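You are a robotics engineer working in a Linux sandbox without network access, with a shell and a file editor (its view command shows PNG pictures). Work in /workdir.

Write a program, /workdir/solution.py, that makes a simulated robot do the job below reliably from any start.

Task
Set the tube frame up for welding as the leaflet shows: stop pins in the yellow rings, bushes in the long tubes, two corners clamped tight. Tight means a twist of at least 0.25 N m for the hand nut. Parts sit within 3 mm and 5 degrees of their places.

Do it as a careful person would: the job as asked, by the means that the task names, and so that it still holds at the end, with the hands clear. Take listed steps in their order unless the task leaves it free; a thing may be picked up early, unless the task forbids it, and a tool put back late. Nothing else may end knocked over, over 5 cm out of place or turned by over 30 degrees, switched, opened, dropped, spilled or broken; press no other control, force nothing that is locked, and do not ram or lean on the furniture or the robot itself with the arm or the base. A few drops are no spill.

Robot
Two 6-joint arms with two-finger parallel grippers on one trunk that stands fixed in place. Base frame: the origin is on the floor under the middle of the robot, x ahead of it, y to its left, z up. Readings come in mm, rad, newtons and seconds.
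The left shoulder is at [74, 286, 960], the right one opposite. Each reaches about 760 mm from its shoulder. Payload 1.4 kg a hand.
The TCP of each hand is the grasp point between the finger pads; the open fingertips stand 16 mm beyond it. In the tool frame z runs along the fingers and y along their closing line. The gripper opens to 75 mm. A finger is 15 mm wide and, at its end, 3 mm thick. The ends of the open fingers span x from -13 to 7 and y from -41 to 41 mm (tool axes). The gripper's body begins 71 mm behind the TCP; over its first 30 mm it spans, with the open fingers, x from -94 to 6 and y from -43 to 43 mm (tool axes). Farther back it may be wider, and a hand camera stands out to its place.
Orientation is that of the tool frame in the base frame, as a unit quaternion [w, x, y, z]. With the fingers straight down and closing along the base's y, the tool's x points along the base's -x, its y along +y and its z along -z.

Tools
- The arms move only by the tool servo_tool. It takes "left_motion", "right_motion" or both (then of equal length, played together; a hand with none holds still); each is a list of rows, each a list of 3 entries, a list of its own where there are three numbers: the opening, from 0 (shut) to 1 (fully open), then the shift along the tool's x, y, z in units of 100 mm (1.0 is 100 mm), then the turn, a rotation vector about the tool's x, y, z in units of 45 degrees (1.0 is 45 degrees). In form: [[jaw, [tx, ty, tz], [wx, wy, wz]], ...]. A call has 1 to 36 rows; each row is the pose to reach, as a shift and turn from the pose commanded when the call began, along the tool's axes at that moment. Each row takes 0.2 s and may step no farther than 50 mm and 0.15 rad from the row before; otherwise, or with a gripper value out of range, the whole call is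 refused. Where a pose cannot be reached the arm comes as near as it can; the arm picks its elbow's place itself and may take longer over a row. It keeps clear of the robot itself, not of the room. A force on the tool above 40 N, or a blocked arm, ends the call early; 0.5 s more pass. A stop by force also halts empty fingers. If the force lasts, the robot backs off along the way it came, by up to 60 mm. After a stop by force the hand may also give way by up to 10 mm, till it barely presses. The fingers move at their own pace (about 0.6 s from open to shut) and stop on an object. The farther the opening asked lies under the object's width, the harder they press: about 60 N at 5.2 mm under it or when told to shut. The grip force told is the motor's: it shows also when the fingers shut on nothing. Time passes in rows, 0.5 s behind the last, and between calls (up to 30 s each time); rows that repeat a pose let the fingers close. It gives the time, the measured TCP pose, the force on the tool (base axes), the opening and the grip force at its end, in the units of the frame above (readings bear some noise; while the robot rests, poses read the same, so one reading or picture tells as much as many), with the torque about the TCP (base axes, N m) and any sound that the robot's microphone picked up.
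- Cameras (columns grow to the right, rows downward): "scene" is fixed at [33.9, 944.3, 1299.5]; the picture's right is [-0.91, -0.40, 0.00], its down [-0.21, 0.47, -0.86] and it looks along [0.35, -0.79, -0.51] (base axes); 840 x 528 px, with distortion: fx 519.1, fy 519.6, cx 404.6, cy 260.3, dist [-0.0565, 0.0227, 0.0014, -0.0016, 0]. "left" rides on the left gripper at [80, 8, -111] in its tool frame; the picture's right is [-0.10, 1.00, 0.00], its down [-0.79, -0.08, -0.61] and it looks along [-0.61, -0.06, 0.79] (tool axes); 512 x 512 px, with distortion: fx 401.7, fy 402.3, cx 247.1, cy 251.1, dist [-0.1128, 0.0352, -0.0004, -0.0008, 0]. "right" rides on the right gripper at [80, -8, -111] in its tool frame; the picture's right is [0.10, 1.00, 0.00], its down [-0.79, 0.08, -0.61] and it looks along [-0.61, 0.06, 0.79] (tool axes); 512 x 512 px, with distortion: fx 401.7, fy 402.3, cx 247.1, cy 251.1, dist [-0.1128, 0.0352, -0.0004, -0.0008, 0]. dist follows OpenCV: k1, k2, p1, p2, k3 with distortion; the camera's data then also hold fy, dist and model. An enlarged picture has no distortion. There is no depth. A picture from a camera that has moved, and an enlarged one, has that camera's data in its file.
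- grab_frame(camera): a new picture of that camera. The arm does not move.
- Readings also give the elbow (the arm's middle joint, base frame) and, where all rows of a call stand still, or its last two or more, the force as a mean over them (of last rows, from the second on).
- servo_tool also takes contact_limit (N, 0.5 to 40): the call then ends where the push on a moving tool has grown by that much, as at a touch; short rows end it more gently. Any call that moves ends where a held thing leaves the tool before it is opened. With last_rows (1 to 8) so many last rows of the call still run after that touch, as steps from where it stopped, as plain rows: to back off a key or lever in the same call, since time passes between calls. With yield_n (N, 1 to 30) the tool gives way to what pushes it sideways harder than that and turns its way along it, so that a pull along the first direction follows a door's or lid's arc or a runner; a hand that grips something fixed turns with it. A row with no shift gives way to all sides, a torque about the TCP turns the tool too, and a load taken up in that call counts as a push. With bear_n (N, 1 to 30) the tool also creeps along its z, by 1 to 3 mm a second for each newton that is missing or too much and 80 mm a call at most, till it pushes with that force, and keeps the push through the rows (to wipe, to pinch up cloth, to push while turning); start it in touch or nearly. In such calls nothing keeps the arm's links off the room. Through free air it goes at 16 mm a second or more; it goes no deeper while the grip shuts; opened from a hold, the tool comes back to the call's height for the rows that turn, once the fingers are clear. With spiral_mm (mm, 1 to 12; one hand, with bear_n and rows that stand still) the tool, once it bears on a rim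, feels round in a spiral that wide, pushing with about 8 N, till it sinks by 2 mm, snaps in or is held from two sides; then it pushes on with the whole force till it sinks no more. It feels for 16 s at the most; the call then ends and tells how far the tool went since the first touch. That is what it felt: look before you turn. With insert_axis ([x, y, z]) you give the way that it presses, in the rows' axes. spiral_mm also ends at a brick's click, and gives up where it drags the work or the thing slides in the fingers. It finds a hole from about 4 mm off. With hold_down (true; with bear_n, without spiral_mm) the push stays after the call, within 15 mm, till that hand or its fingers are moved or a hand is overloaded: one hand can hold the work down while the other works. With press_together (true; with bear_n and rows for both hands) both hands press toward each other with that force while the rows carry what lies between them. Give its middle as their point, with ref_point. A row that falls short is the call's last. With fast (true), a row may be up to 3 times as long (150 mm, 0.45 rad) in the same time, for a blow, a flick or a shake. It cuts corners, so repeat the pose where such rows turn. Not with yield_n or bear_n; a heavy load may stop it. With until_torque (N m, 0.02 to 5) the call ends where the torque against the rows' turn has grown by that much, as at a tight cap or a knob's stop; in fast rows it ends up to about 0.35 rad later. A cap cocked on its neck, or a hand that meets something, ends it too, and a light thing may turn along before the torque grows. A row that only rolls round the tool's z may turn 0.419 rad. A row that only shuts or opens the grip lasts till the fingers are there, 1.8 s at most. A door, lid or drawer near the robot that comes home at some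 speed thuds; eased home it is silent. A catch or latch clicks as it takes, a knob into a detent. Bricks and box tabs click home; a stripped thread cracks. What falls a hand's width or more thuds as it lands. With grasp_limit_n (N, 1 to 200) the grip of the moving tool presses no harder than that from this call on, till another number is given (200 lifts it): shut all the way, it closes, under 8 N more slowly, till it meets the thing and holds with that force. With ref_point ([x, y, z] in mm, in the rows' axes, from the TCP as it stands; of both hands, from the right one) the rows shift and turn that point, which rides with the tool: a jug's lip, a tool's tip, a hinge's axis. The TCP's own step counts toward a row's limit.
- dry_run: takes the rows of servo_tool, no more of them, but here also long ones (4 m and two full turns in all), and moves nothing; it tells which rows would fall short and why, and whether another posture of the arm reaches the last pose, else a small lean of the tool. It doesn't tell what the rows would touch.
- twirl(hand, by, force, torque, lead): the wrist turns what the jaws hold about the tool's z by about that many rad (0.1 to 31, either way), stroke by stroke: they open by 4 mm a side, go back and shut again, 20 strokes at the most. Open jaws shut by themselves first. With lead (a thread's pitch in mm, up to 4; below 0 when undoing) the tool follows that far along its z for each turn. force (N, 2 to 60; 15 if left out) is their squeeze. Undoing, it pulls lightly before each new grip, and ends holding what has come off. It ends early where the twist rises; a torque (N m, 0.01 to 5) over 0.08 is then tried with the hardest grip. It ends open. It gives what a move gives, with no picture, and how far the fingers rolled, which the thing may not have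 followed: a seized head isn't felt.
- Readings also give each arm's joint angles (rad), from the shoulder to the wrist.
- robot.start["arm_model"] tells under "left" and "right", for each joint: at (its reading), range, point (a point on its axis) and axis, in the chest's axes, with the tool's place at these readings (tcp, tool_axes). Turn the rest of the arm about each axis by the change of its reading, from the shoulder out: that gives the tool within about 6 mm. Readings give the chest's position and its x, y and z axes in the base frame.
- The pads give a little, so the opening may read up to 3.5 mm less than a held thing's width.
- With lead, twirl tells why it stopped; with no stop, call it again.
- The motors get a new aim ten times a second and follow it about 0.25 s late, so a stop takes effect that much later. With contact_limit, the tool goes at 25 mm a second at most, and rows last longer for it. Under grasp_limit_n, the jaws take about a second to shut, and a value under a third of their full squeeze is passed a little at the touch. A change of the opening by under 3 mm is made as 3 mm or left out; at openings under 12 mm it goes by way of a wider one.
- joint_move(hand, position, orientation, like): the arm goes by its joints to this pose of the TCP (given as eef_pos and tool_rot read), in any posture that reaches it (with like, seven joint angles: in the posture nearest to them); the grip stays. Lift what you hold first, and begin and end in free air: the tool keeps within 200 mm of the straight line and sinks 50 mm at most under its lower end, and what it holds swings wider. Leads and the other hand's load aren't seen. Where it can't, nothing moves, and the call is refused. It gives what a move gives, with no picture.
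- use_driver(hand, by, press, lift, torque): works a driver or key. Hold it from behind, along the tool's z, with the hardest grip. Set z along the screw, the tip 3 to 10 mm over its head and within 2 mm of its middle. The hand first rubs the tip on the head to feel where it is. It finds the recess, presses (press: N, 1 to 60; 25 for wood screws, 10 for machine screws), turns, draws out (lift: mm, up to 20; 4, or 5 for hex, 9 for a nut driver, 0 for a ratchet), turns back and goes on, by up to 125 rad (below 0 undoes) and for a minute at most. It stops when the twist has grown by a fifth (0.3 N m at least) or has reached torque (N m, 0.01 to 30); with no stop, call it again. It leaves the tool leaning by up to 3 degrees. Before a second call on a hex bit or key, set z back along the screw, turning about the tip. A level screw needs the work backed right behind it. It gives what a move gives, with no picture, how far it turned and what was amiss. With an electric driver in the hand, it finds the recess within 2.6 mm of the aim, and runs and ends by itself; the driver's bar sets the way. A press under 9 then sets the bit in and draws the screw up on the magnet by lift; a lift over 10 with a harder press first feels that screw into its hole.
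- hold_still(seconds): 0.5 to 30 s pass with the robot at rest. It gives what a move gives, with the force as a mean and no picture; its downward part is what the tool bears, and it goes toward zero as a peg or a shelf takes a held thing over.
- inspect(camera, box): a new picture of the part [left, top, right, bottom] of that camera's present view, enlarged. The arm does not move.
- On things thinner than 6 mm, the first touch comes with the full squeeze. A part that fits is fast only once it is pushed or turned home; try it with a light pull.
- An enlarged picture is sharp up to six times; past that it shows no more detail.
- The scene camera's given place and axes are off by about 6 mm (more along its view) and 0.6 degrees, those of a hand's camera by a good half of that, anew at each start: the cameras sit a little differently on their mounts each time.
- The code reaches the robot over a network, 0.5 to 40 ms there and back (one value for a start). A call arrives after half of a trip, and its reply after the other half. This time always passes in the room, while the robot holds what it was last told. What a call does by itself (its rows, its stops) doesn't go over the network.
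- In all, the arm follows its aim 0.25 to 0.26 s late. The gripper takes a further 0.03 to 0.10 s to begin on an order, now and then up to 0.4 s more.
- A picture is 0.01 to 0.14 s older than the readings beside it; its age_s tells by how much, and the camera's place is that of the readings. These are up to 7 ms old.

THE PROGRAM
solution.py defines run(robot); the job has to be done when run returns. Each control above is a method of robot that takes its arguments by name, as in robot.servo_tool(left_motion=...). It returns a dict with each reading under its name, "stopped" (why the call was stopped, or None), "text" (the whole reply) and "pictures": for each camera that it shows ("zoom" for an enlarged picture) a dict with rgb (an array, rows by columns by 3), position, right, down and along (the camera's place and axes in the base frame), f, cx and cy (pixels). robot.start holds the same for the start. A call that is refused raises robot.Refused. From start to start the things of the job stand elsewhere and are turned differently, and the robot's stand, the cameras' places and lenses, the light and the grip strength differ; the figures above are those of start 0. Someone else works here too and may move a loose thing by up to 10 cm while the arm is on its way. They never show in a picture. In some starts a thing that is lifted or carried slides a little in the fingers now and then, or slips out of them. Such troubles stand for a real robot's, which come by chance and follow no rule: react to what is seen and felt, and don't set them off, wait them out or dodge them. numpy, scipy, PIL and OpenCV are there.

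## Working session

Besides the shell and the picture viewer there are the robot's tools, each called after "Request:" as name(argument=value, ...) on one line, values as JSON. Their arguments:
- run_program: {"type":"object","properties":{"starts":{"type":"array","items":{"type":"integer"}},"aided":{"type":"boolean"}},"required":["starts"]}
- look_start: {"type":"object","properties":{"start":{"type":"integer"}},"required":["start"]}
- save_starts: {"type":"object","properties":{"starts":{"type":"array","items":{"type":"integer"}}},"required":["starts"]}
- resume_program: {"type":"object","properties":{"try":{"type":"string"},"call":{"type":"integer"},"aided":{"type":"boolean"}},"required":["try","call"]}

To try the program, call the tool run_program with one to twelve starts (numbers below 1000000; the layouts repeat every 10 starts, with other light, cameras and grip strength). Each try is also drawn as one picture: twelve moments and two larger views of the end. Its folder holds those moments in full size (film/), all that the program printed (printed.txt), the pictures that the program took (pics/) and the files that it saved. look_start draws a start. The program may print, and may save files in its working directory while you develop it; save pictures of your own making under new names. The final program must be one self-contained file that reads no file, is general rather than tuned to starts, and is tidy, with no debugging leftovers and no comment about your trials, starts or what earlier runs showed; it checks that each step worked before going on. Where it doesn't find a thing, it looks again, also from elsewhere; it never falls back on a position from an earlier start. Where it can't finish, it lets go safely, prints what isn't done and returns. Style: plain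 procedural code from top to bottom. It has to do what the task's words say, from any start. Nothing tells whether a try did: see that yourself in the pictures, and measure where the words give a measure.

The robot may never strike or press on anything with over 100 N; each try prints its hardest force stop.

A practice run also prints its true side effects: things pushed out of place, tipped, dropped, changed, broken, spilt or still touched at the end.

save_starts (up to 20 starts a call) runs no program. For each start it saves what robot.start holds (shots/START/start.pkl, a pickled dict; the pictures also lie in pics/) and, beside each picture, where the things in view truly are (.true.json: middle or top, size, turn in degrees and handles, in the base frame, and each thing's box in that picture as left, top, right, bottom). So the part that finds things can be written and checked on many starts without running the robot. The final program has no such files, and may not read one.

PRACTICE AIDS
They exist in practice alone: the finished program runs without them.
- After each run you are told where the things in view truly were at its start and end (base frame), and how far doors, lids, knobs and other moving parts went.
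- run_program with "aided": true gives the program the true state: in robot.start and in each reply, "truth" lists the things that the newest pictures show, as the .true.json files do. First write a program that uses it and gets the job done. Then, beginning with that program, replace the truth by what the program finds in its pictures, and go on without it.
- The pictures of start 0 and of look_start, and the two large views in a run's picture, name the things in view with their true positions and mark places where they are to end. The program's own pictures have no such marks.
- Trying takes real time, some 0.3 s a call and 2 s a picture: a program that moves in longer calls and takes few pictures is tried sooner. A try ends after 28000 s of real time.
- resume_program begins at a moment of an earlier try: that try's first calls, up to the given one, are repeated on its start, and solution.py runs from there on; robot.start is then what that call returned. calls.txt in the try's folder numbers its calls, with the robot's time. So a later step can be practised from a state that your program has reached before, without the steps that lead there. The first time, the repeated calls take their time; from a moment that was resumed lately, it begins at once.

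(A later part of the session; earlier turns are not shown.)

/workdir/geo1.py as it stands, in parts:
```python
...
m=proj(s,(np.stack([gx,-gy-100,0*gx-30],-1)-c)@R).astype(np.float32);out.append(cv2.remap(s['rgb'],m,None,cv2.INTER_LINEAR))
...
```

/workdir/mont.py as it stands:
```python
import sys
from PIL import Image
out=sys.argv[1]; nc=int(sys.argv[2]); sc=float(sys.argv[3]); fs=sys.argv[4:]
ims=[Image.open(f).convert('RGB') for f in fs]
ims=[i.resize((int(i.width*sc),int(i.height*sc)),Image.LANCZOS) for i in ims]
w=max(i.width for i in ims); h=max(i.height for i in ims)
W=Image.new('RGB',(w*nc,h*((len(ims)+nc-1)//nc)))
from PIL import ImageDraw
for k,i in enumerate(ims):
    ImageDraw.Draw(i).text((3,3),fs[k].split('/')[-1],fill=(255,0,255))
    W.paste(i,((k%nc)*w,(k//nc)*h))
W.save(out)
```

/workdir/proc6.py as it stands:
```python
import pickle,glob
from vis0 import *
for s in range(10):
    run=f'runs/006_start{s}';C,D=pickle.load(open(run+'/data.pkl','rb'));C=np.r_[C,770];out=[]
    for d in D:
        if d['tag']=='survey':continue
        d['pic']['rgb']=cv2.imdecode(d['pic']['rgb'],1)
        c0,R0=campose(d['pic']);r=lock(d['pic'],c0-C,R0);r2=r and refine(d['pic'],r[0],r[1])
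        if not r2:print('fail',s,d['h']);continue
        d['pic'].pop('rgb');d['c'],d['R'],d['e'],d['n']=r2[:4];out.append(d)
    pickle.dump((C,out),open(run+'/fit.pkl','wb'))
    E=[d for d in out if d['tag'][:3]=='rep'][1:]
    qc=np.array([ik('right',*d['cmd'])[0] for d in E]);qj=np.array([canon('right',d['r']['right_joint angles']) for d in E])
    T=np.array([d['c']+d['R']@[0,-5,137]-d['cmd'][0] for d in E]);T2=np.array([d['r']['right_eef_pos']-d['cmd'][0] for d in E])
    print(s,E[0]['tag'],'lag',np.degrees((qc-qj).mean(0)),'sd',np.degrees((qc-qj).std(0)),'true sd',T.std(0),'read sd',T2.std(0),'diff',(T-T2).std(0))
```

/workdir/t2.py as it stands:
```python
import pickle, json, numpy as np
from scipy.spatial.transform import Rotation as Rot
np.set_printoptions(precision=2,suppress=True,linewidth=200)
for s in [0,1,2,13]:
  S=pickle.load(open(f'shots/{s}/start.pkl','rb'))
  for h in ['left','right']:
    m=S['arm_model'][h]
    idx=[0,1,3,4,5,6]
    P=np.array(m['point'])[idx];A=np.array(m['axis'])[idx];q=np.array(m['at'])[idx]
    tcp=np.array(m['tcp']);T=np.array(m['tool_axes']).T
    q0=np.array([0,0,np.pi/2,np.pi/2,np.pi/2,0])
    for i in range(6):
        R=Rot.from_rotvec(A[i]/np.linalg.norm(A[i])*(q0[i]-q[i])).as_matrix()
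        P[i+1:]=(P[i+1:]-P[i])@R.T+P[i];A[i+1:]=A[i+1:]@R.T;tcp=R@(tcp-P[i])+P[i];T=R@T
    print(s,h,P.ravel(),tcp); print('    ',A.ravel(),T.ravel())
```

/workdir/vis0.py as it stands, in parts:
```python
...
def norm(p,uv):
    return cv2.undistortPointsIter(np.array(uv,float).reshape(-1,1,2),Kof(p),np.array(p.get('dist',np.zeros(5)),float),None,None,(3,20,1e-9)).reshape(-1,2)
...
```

Request:
run_program(starts=[0])

```text
start 0: the program ran to its end; ended at 72 s after 55 calls; force stops 0; side effects: none; picture: runs/008_start0/film.png
truly, at the start (base frame, mm): stop pin middle [313.0, -107.0, 760.0], turned 51.0 degrees; stop pin middle [700.0, -170.0, 760.0], turned -135.0 degrees; stop pin middle [505.0, -374.0, 760.0], turned 91.0 degrees; stop pin middle [496.0, -248.0, 760.0], turned -127.0 degrees; stop pin middle [686.0, -276.0, 760.0], turned -146.0 degrees; stop pin middle [398.0, -315.0, 760.0], turned 119.0 degrees; stop pin middle [555.0, -397.0, 752.0], turned -180.0 degrees; stop pin middle [667.0, -241.0, 752.0], turned 90.0 degrees; long tube middle [477.0, 293.0, 752.0], turned 0.0 degrees; long tube middle [587.0, 356.0, 752.0], turned 5.0 degrees; short tube middle [377.0, 566.0, 752.0], turned -14.0 degrees; short tube middle [575.0, 445.0, 752.0], turned -11.0 degrees; bronze bush middle [625.0, -454.0, 759.0], turned 106.0 degrees; clamp bar middle [490.0, -158.0, 747.0], turned -106.0 degrees; thick washer middle [740.0, -374.0, 744.0], turned -96.0 degrees; bronze bush middle [642.0, -334.0, 751.0], turned 84.0 degrees
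truly, at the end (base frame, mm): stop pin middle [313.0, -107.0, 760.0], turned 51.0 degrees; stop pin middle [505.0, -374.0, 760.0], turned 91.0 degrees; stop pin middle [496.0, -248.0, 760.0], turned -127.0 degrees; stop pin middle [398.0, -315.0, 760.0], turned 119.0 degrees; stop pin middle [555.0, -397.0, 752.0], turned -180.0 degrees; long tube middle [477.0, 293.0, 752.0], turned 0.0 degrees; long tube middle [587.0, 356.0, 752.0], turned 5.0 degrees; short tube middle [377.0, 566.0, 752.0], turned -14.0 degrees; short tube middle [575.0, 445.0, 752.0], turned -11.0 degrees; bronze bush middle [625.0, -454.0, 759.0], turned 106.0 degrees; clamp bar middle [490.0, -158.0, 747.0], turned -106.0 degrees; thick washer middle [740.0, -374.0, 744.0], turned -96.0 degrees; bronze bush middle [642.0, -334.0, 751.0], turned 84.0 degrees; clamp bar middle [394.0, -181.0, 747.0], turned 90.0 degrees; thick washer middle [508.0, -308.0, 744.0], turned -33.0 degrees; hand nut middle [302.0, -163.0, 755.0], turned 102.0 degrees
x [0.39 0.25 1.78 0.23 0.99 1.54] 145.90253863891945 True
[451.3, 598.5, 1043.9] [0.023, 0.367, 0.795, 0.483]
y [ 0.5   0.1   2.05  0.08  1.07 -3.09] 197.22424247877348 False
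-y [0.49 0.26 1.58 0.39 1.06 0.04] 112.09083442224369 True
[449.3, 598.7, 1039.6] [0.353, -0.295, 0.824, 0.331]
-x [ 0.6   0.1   1.85  0.24  1.15 -1.45] 159.00940230343872 True
[451.4, 599.5, 1036.3] [-0.48, 0.794, -0.374, 0.013]
d [0.42 0.17 1.96 0.12 1.01 2.35] 178.57585211872913 False
d2 [0.42 0.28 1.63 0.34 1.01 0.78] 119.19184209051895 True
[447.9, 599.9, 1041.3] [0.204, 0.032, 0.875, 0.439]
[ 302. -163.  755.] 48 True
[ 302. -163.  755.] -5 True
[ 398. -315.  760.] 48 True
[ 398. -315.  760.] -5 True
[ 625. -454.  759.] 48 True
[ 625. -454.  759.] -5 False
74.9
60.2
45.1
33.9
24.0
12.2
0.0
```

```bash
cd /workdir; ls runs/008_start0/pics/*.png | xargs -n1 basename | tr '\n' ' '; python mont.py pics/m1.png 3 0.75 $(ls runs/008_start0/pics/*_zoom.png | sed -n '1,6p'); python mont.py pics/m2.png 4 0.75 $(ls runs/008_start0/pics/*_zoom.png | sed -n '9,13p') $(ls runs/008_start0/pics/*_right.png | tail -7 | sed -n '1p;5p;7p')
```

```text
000_left.png 000_right.png 000_scene.png 005_zoom.png 007_zoom.png 010_zoom.png 012_zoom.png 015_zoom.png 017_zoom.png 020_zoom.png 022_zoom.png 028_right.png 029_zoom.png 033_right.png 034_zoom.png 038_right.png 039_zoom.png 043_right.png 044_zoom.png 047_right.png 048_zoom.png 053_right.png 055_right.png 058_right.png 060_right.png 062_right.png 064_right.png 067_right.png 
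```

View /workdir/pics/m1.png

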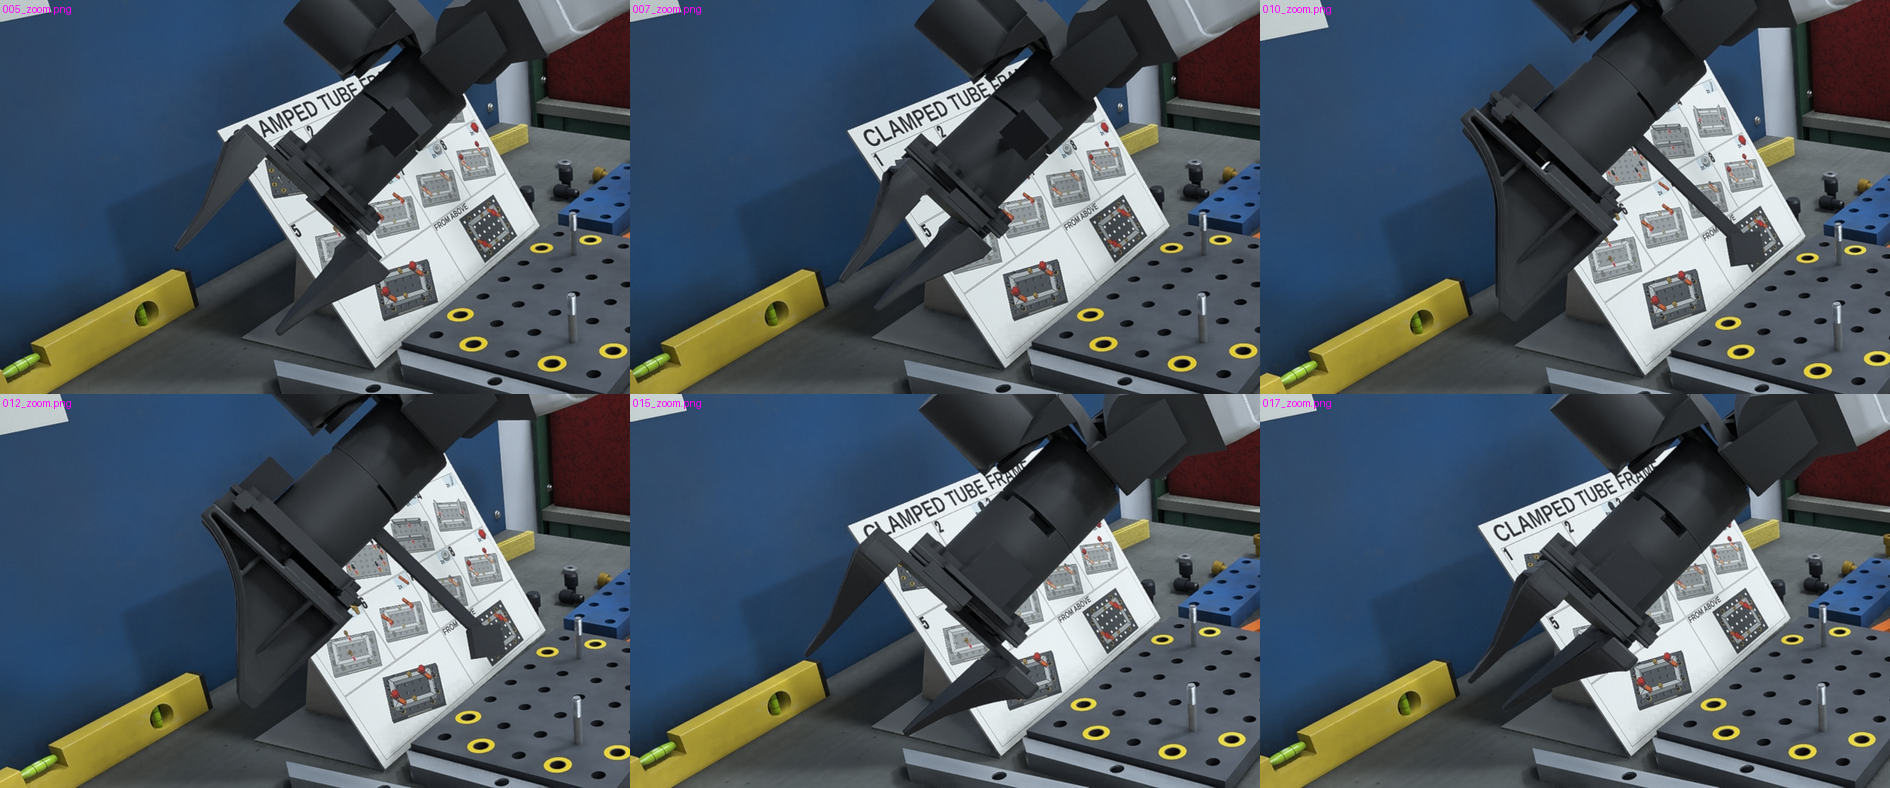

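View /workdir/pics/m2.png

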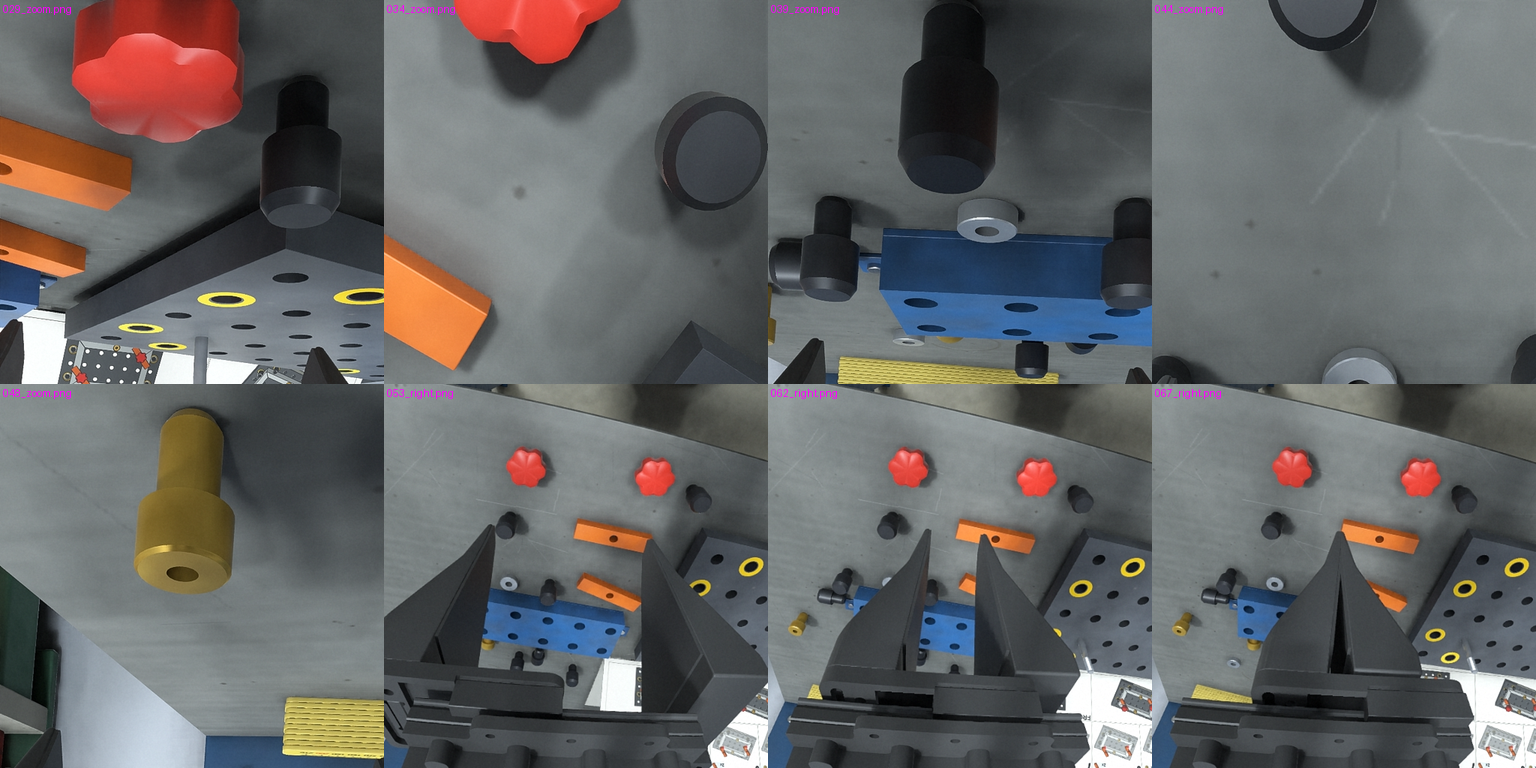

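```bash
mkdir -p /workdir/src /workdir/old; cd /workdir; mv fit1.py fit2.py t1.py t2.py geo1.py proc6.py old/; cat > src/p0_head.py <<'E'
"""Set a tube frame up for welding on a hole plate, with two soft arms and their hand cameras.

Lengths are in mm, angles in rad unless they are named degrees, poses are 4 x 4 matrices.
The world frame lies in the middle of the plate's top, x away from the robot, y along the plate.
"""
import itertools

import cv2
import numpy as np
from scipy.optimize import least_squares
from scipy.spatial.transform import Rotation

DEG = np.pi / 180
X, Y, Z = np.eye(3)
STATE = {}


# ---------------------------------------------------------------- poses

def turn(vector):
    vector = np.asarray(vector, float)
    T = np.tile(np.eye(4), vector.shape[:-1] + (1, 1))
    T[..., :3, :3] = Rotation.from_rotvec(vector.reshape(-1, 3)).as_matrix().reshape(vector.shape + (3,))
    return T


def spin(axis, angle):
    return turn(np.multiply.outer(angle, axis))


def shift(vector):
    vector = np.asarray(vector, float)
    T = np.tile(np.eye(4), vector.shape[:-1] + (1, 1))
    T[..., :3, 3] = vector
    return T


def inverse(T):
    return np.linalg.inv(T)


def carry(T, points):
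    return np.asarray(points, float) @ np.swapaxes(T[..., :3, :3], -1, -2) + T[..., None, :3, 3]


def pose_of(step):
    return shift(step[..., :3]) @ turn(step[..., 3:])


def step_of(T):
    rotation = Rotation.from_matrix(T[..., :3, :3].reshape(-1, 3, 3)).as_rotvec()
    return np.concatenate([T[..., :3, 3], rotation.reshape(T.shape[:-2] + (3,))], -1)


def length(vectors):
    return np.linalg.norm(vectors, axis=-1)


def downward(place, yaw, lean=0.0):
    """Tool pose with the fingers down, leaning towards the direction yaw, the camera behind them."""
    return shift(place) @ spin(Z, yaw) @ spin(Y, np.pi - lean)


E
cat > src/p1_arm.py <<'E'
# ---------------------------------------------------------------- the arm's model

SIDE = {'left': 1, 'right': -1}
LOWEST = np.array([-2.58, -1.535, 0.26, -1.535, 0.035, -2.059])
HIGHEST = np.array([2.58, 2.059, 3.054, 1.535, 3.106, 2.059])
UPPER_ARM, FOREARM, ELBOW_CRANK = 264.0, np.hypot(245, 60), np.arctan2(60, 245)
FRICTION_LAG = np.array([0.25, 0.75, 0.55, 0.25, 0.35, 0.33]) * DEG
MOUNT = {'left': pose_of(np.array([80, 8, -111, -0.4962, -0.5473, 1.6018])),
         'right': pose_of(np.array([80, -8, -111, -0.5333, -0.4835, 1.4155]))}
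# Rows: joint offsets, sag per N m, play along the drive, play under weight, camera mount, shoulder.
ERROR_MEAN = np.array([[0, .8, 0, 1.4, 0, 0], [0, .05, -.02, .44, .11, 0], [-.18, -.05, -.02, -.02, -.05, -.02],
                       [0, 0, 0, .1, .16, 0], [0, 0, 0, 0, 0, 0], [0, 0, 0, 0, 1, 0]]) * DEG
ERROR_SPREAD = np.array([[.01, .8, .8, 3, 1.5, 4], [0, .05, .05, .25, .2, 0], [.08, .06, .05, .05, .05, .05],
                         [0, 0, 0, .15, .15, 0], [2.5 / DEG] * 3 + [.3] * 3, [30 / DEG] * 3 + [.6, .6, 8]]) * DEG


def shoulder(hand):
    return shift([60, 300 * SIDE[hand], 960])


def chain(q):
    """The frames behind the joints 2 to 5, and the tool's, seen from the shoulder."""
    upper = spin(Z, q[..., 0]) @ shift([20, 0, 0]) @ spin(Y, q[..., 1])
    fore = upper @ shift([0, 0, UPPER_ARM]) @ spin(Y, q[..., 2] - np.pi / 2)
    pitch = fore @ shift([245, 0, 60]) @ spin(Y, q[..., 3] - np.pi / 2)
    wrist = pitch @ shift([0, 0, -74]) @ spin(X, np.pi / 2 - q[..., 4])
    return upper, fore, pitch, wrist, wrist @ spin(Z, -q[..., 5]) @ spin(Y, np.pi) @ shift([44, 0, 166.3])


def unchain(T):
    """Joint angles for tool poses seen from the shoulder; beyond reach the elbow comes out straight."""
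    x, y, z = T[..., :3, 0], T[..., :3, 1], T[..., :3, 2]
    wrist = T[..., :3, 3] - 44 * x - 166.3 * z
    q1 = np.arctan2(wrist[..., 1], wrist[..., 0])
    c, s = np.cos(q1), np.sin(q1)
    pitch = np.arctan2(z[..., 0] * c + z[..., 1] * s, -z[..., 2])
    q5 = np.arccos(np.clip(z[..., 1] * c - z[..., 0] * s, -1, 1))
    axis = np.stack([np.cos(pitch) * c, np.cos(pitch) * s, np.sin(pitch)], -1)
    q6 = np.arctan2((y * axis).sum(-1), -(x * axis).sum(-1))
    out, up = length(wrist[..., :2]) - 20 - 74 * np.sin(pitch), wrist[..., 2] + 74 * np.cos(pitch)
    bend = np.arccos(np.clip((out ** 2 + up ** 2 - UPPER_ARM ** 2 - FOREARM ** 2) / (2 * UPPER_ARM * FOREARM), -1, 1))
    q2 = np.arctan2(out, up) - np.arctan2(FOREARM * np.sin(bend), UPPER_ARM + FOREARM * np.cos(bend))
    q3 = bend + ELBOW_CRANK
    return np.stack([q1, q2, q3, np.pi - pitch - q2 - q3, q5, q6], -1)


def weight_torques(q):
    """What the arm's own weight puts on each joint, less its usual value, in N m."""
    frames = chain(q)
    a, b, c, d, _ = (T[..., :3, 3] for T in frames)
    masses = [(1, (a + b) / 2, 1.0), (2, b, 0.5), (2, (b + c) / 2, 0.7), (3, c, 0.4), (4, d, 0.4),
              (4, d + 70 * frames[4][..., :3, 2], 0.7)]
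    torques = np.zeros(q.shape) - [0, 10, 4.7, 0, 0, 0]
    for joint, T in enumerate(frames[:4], 1):
        axis = T[..., :3, 1] if joint < 4 else -T[..., :3, 0]
        for link, middle, kg in masses:
            if link >= joint:
                torques[..., joint] += (np.cross(middle - T[..., :3, 3], -9.81e-3 * kg * Z) * axis).sum(-1)
    return torques


def joint_errors(errors, torques, drive):
    return errors[0] + errors[1] * torques + errors[2] * drive + errors[3] * np.tanh(torques / 0.1)


def arm_base(hand, errors):
    return STATE['floor'] @ shoulder(hand) @ pose_of(errors[5])


def true_tool(hand, q, drive=0.0):
    """Where the tool truly is when the motors read q; drive is the way each motor last pushed."""
    errors = STATE[hand]['errors']
    return arm_base(hand, errors) @ chain(q + joint_errors(errors, weight_torques(q), drive))[-1]


def joints_for(hand, T, drive=0.0):
    errors = STATE[hand]['errors']
    q = unchain(inverse(arm_base(hand, errors)) @ T)
    return q - joint_errors(errors, weight_torques(q - errors[0]), drive)


def reachable(hand, T, margin=0.07):
    errors = STATE[hand]['errors']
    q = unchain(inverse(arm_base(hand, errors)) @ T)
    bent = q[..., 2] > ELBOW_CRANK + margin + 0.04
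    q = q - errors[0]
    return bent & (q > LOWEST + margin).all(-1) & (q < HIGHEST - margin).all(-1)


def mount(hand):
    return MOUNT[hand] @ pose_of(STATE[hand]['errors'][4])


E
cat > t3.py <<'E'
import pickle,json
exec(open('src/p0_head.py').read()+open('src/p1_arm.py').read())
np.set_printoptions(precision=2,suppress=True,linewidth=200)
def tcp(r,h):
    w,x,y,z=r[h+'_tool_rot'];T=shift(r[h+'_eef_pos']);T[:3,:3]=Rotation.from_quat([x,y,z,w]).as_matrix();return T
def mk(p,R):
    T=shift(p);T[:3,:3]=R;return T
def cal(s):
    C,D=pickle.load(open(f'runs/006_start{s}/fit.pkl','rb'));STATE['floor']=shift(-C)
    for h in SIDE:
        E=[d for d in D if d['h']==h and d['tag']=='cal']
        q=np.array([unchain(inverse(shoulder(h))@tcp(d['r'],h)) for d in E]);qc=np.array([unchain(inverse(shoulder(h))@mk(*d['cmd'])) for d in E])
        cams=np.array([mk(d['c'],d['R']) for d in E]);t=weight_torques(q);dr=np.tanh((qc-q)/.003)
        def res(u):
            e=ERROR_MEAN+u.reshape(6,6)*ERROR_SPREAD
            T=arm_base(h,e)@chain(q+joint_errors(e,t,dr))[-1]
            o=step_of(inverse(T)@cams@inverse(MOUNT[h]@pose_of(e[4])))
            return np.r_[(o*[1,1,1,200,200,200]).ravel()/.3,u]
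        r=least_squares(res,np.zeros(36),loss='soft_l1',f_scale=2);STATE[h]=dict(errors=ERROR_MEAN+r.x.reshape(6,6)*ERROR_SPREAD)
        if __name__=='__main__':print(s,h,r.fun[:-36].reshape(-1,6).std(0)*.3,np.degrees(STATE[h]['errors'][0]),STATE[h]['errors'][4,:3],(shoulder(h)@inverse(arm_base(h,STATE[h]['errors'])))[:3,3],np.degrees(STATE[h]['errors'][5,3:]))
def load(f):
    p=json.load(open(f+'.json'));p['rgb']=cv2.imread(f+'.png')[...,::-1].copy();return p
def readcam(p):
    R=np.stack([p['right'],p['down'],p['along']],1);u,_,v=np.linalg.svd(R);return mk(p['position'],u@v)
def truecam(h,p): return true_tool(h,unchain(inverse(shoulder(h))@readcam(p)@inverse(MOUNT[h])))@mount(h)
if __name__=='__main__':
    for s in range(10):cal(s)
E
python t3.py; cat runs/008_start0/pics/012_zoom.json; cat runs/008_start0/pics/029_zoom.json
```

```text
0 left [0.25 0.2  0.11 0.12 0.24 0.19] [-0.    0.7   0.25  0.46 -1.38 -2.2 ] [ 0.63 -2.14  0.5 ] [474.46 103.59 767.86] [-0.03 -1.19 -0.3 ]
0 right [0.41 0.22 0.12 0.18 0.13 0.28] [ 0.    1.14 -0.52 -3.23  0.7   3.65] [ 0.34  1.38 -0.79] [492.61 101.59 767.47] [-0.07 -0.98 -0.14]
1 left [0.16 0.3  0.17 0.13 0.2  0.15] [-0.    0.54  0.37  2.   -0.45  3.94] [ 0.3   0.41 -0.88] [ 372.3  -196.98  771.98] [ 0.06 -0.72 -0.55]
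1 right [0.34 0.29 0.13 0.19 0.21 0.23] [-0.    0.8   0.75 -1.06 -1.46 -1.81] [ 1.58 -0.7  -2.08] [ 376.56 -197.38  766.94] [-0.02 -1.13 -0.51]
2 left [0.3  0.25 0.22 0.2  0.3  0.21] [-0.    0.82  0.31  2.43 -1.37 -0.15] [-1.6  -1.61  0.63] [518.59  54.09 767.3 ] [-0.31 -0.66 -0.26]
2 right [0.31 0.25 0.16 0.27 0.16 0.22] [ 0.    0.67 -0.95  3.97  0.29  1.16] [-2.22 -0.74  1.53] [515.13  50.52 775.43] [ 0.14 -0.74 -0.19]
3 left [0.44 0.26 0.29 0.15 0.2  0.3 ] [ 0.    0.67 -0.08  0.5   0.91  5.93] [-2.08 -2.23 -1.88] [475.36 100.25 770.47] [ 0.13 -0.73  0.34]
3 right [0.76 0.76 0.7  0.37 0.45 0.31] [ 0.    1.14 -0.64  3.93  0.38 -2.22] [-1.   -3.27 -7.44] [466.08  99.52 771.07] [ 0.2  -0.74 -0.05]
4 left [0.2  0.27 0.17 0.15 0.28 0.18] [ 0.    1.14  0.29  2.01  0.81 -3.74] [ 0.44 -3.04 -1.57] [515.97  44.38 765.22] [ 0.02 -1.38  0.16]
4 right [0.11 0.19 0.16 0.21 0.19 0.17] [-0.    0.47  0.08  2.02 -0.66  2.54] [ 0.69  0.57 -1.31] [518.48  53.96 771.83] [-0.11 -0.71 -0.12]
5 left [0.33 0.18 0.2  0.19 0.23 0.18] [ 0.    0.86 -0.46 -3.23  2.7  -4.7 ] [-2.78  0.24  0.53] [438.42  88.95 768.54] [ 0.15 -1.1   1.05]
5 right [11.92  1.54  6.07  0.17  0.25  0.2 ] [-0.    0.49  0.14 -1.73  0.42 -2.16] [-1.95  0.69 -7.62] [436.43  97.4  769.96] [ 0.14 -0.45  0.2 ]
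6 left [0.38 0.27 0.14 0.1  0.16 0.25] [ 0.    0.66 -0.02  2.01  0.2  -3.04] [ 0.65 -2.37  0.94] [469.81  96.78 771.8 ] [ 0.17 -0.72  0.04]
6 right [0.25 0.28 0.13 0.19 0.22 0.19] [-0.    0.75  0.03 -2.17 -2.22 -2.2 ] [-1.77 -4.63  3.34] [482.67 107.18 768.65] [-0.22 -0.72 -0.61]
7 left [0.24 0.31 0.12 0.2  0.2  0.2 ] [-0.    0.08  0.85 -0.48  0.03 -3.63] [-0.42 -0.64  0.27] [ 376.25 -203.26  773.2 ] [ 0.2  -0.83 -0.01]
7 right [0.21 0.32 0.18 0.24 0.18 0.18] [-0.    0.72  0.35  4.52 -1.42 -3.82] [ 1.59 -2.57 -1.8 ] [ 355.75 -199.8   772.42] [ 0.36 -1.07 -0.28]
8 left [0.14 0.25 0.28 0.17 0.16 0.08] [ 0.    0.71 -0.38  4.23  1.32 -1.08] [-5.33  2.03  6.51] [460.29  94.12 775.46] [ 0.14 -0.66  0.8 ]
8 right [0.28 0.3  0.18 0.26 0.22 0.29] [-0.    1.18 -0.62  4.17 -1.08 -1.55] [-0.78 -0.85 -1.97] [460.97 103.15 772.31] [-0.19 -1.31 -0.14]
9 left [0.43 0.33 0.18 0.2  0.2  0.23] [ 0.    0.86 -0.29  3.44  0.9  -2.58] [ 0.98 -4.02  4.32] [513.19  44.47 770.86] [ 0.07 -0.75  0.51]
9 right [0.36 0.29 0.18 0.27 0.2  0.26] [-0.    0.65 -0.05  3.73 -1.17 -0.43] [-1.19 -1.28  3.84] [509.24  54.08 768.73] [ 0.35 -1.33 -0.46]
{"position": [33.9, 944.3, 1299.5], "right": [-0.9149, -0.4036, 0.0], "down": [-0.2058, 0.4666, -0.8602], "along": [0.3472, -0.787, -0.5099], "f": 1147.6, "cx": 845.1, "cy": 435.0, "age_s": 0.042}{"position": [193.6, -233.6, 848.3], "right": [-0.5451, 0.8354, -0.0715], "down": [0.0616, 0.1249, 0.9903], "along": [0.8362, 0.5353, -0.1196], "f": 753.2, "cx": 218.3, "cy": 547.1, "age_s": 0.044}
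```

```bash
cd /workdir; sed -i 's/\[0, 0, 0, 0, 1, 0\]\]) \* DEG/[0, 0, 0, 0, -.9, 0]]) * DEG/; s/\[.6, .6, 8\]/[.3, .35, 8]/' src/p1_arm.py; grep -n "^\[" runs/008_start0/printed.txt | head -4; cat > t4.py <<'E'
from t3 import *
cal(0)
def proj(p,P):
    x,y=P[...,0]/P[...,2],P[...,1]/P[...,2]
    k1,k2,p1,p2,_=p.get('dist',np.zeros(5));r2=x*x+y*y;s=1+k1*r2+k2*r2*r2
    return np.stack([p['f']*(x*s+2*p1*x*y+p2*(r2+2*x*x))+p['cx'],p.get('fy',p['f'])*(y*s+p1*(r2+2*y*y)+2*p2*x*y)+p['cy']],-1)
def rect(p,T,a0,a1,b0,b1,s,step=10):
    # T: plane frame in camera; plane = local x,y
    a,b=np.meshgrid(np.arange(a0,a1,1/s),np.arange(b0,b1,1/s));uv=proj(p,carry(T,np.stack([a,b,0*a],-1).reshape(-1,3))).reshape(a.shape+(2,)).astype(np.float32)
    im=cv2.remap(p['rgb'],uv,None,cv2.INTER_CUBIC);im=(255*(im/255.)**.55).astype(np.uint8);o=im.copy()
    for v in range(int(np.ceil(a0/step))*step,int(a1),step):
        cv2.line(o,(int((v-a0)*s),0),(int((v-a0)*s),9999),(255,0,255) if v==0 else (0,255,255),1)
    for v in range(int(np.ceil(b0/step))*step,int(b1),step):
        cv2.line(o,(0,int((v-b0)*s)),(9999,int((v-b0)*s)),(255,0,255) if v==0 else (0,255,255),1)
    im=cv2.addWeighted(im,.7,o,.3,0)
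    for v in range(int(np.ceil(a0/step/2))*step*2,int(a1),step*2):cv2.putText(im,str(v),(int((v-a0)*s)-8,10),0,.35,(255,0,0))
    for v in range(int(np.ceil(b0/step/2))*step*2,int(b1),step*2):cv2.putText(im,str(v),(0,int((v-b0)*s)+3),0,.35,(255,0,0))
    return im
def row(ims):
    H=max(i.shape[0] for i in ims);return np.hstack([np.pad(i,((0,H-i.shape[0]),(0,4),(0,0))) for i in ims])[...,::-1]
if __name__=='__main__':
    ims=[]
    for f,pos,qu,pl in(('012',[449.3,598.7,1039.6],[0.353,-0.295,0.824,0.331],shift([0,-14,0])@spin(X,np.pi/2)),('007',[451.3,598.5,1043.9],[0.023,0.367,0.795,0.483],spin(Z,np.pi/2)@spin(X,np.pi/2))):
        p=load(f'runs/008_start0/pics/{f}_zoom');T=true_tool('left',unchain(inverse(shoulder('left'))@tcp({'l_eef_pos':pos,'l_tool_rot':qu},'l')))
        cam=shift([-483,-102,-770])@readcam(p)
        ims.append(rect(p,inverse(cam)@T@pl,-120 if f=='012' else -70,120 if f=='012' else 70,-200,30,3.5))
    cv2.imwrite('pics/m1.png',row(ims))
    for z in('063','077'):
        p=load(f'runs/007_start0/pics/{z}_right');c=truecam('right',p);print(c[:3,3],c[2,:3])
E
python t4.py
```

```text
2:[451.3, 598.5, 1043.9] [0.023, 0.367, 0.795, 0.483]
5:[449.3, 598.7, 1039.6] [0.353, -0.295, 0.824, 0.331]
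7:[451.4, 599.5, 1036.3] [-0.48, 0.794, -0.374, 0.013]
10:[447.9, 599.9, 1041.3] [0.204, 0.032, 0.875, 0.439]
[-137.73 -574.29  -22.49] [-0.03  0.98  0.21]
[-134.59 -576.14  -20.72] [-0.03  0.94  0.35]
```

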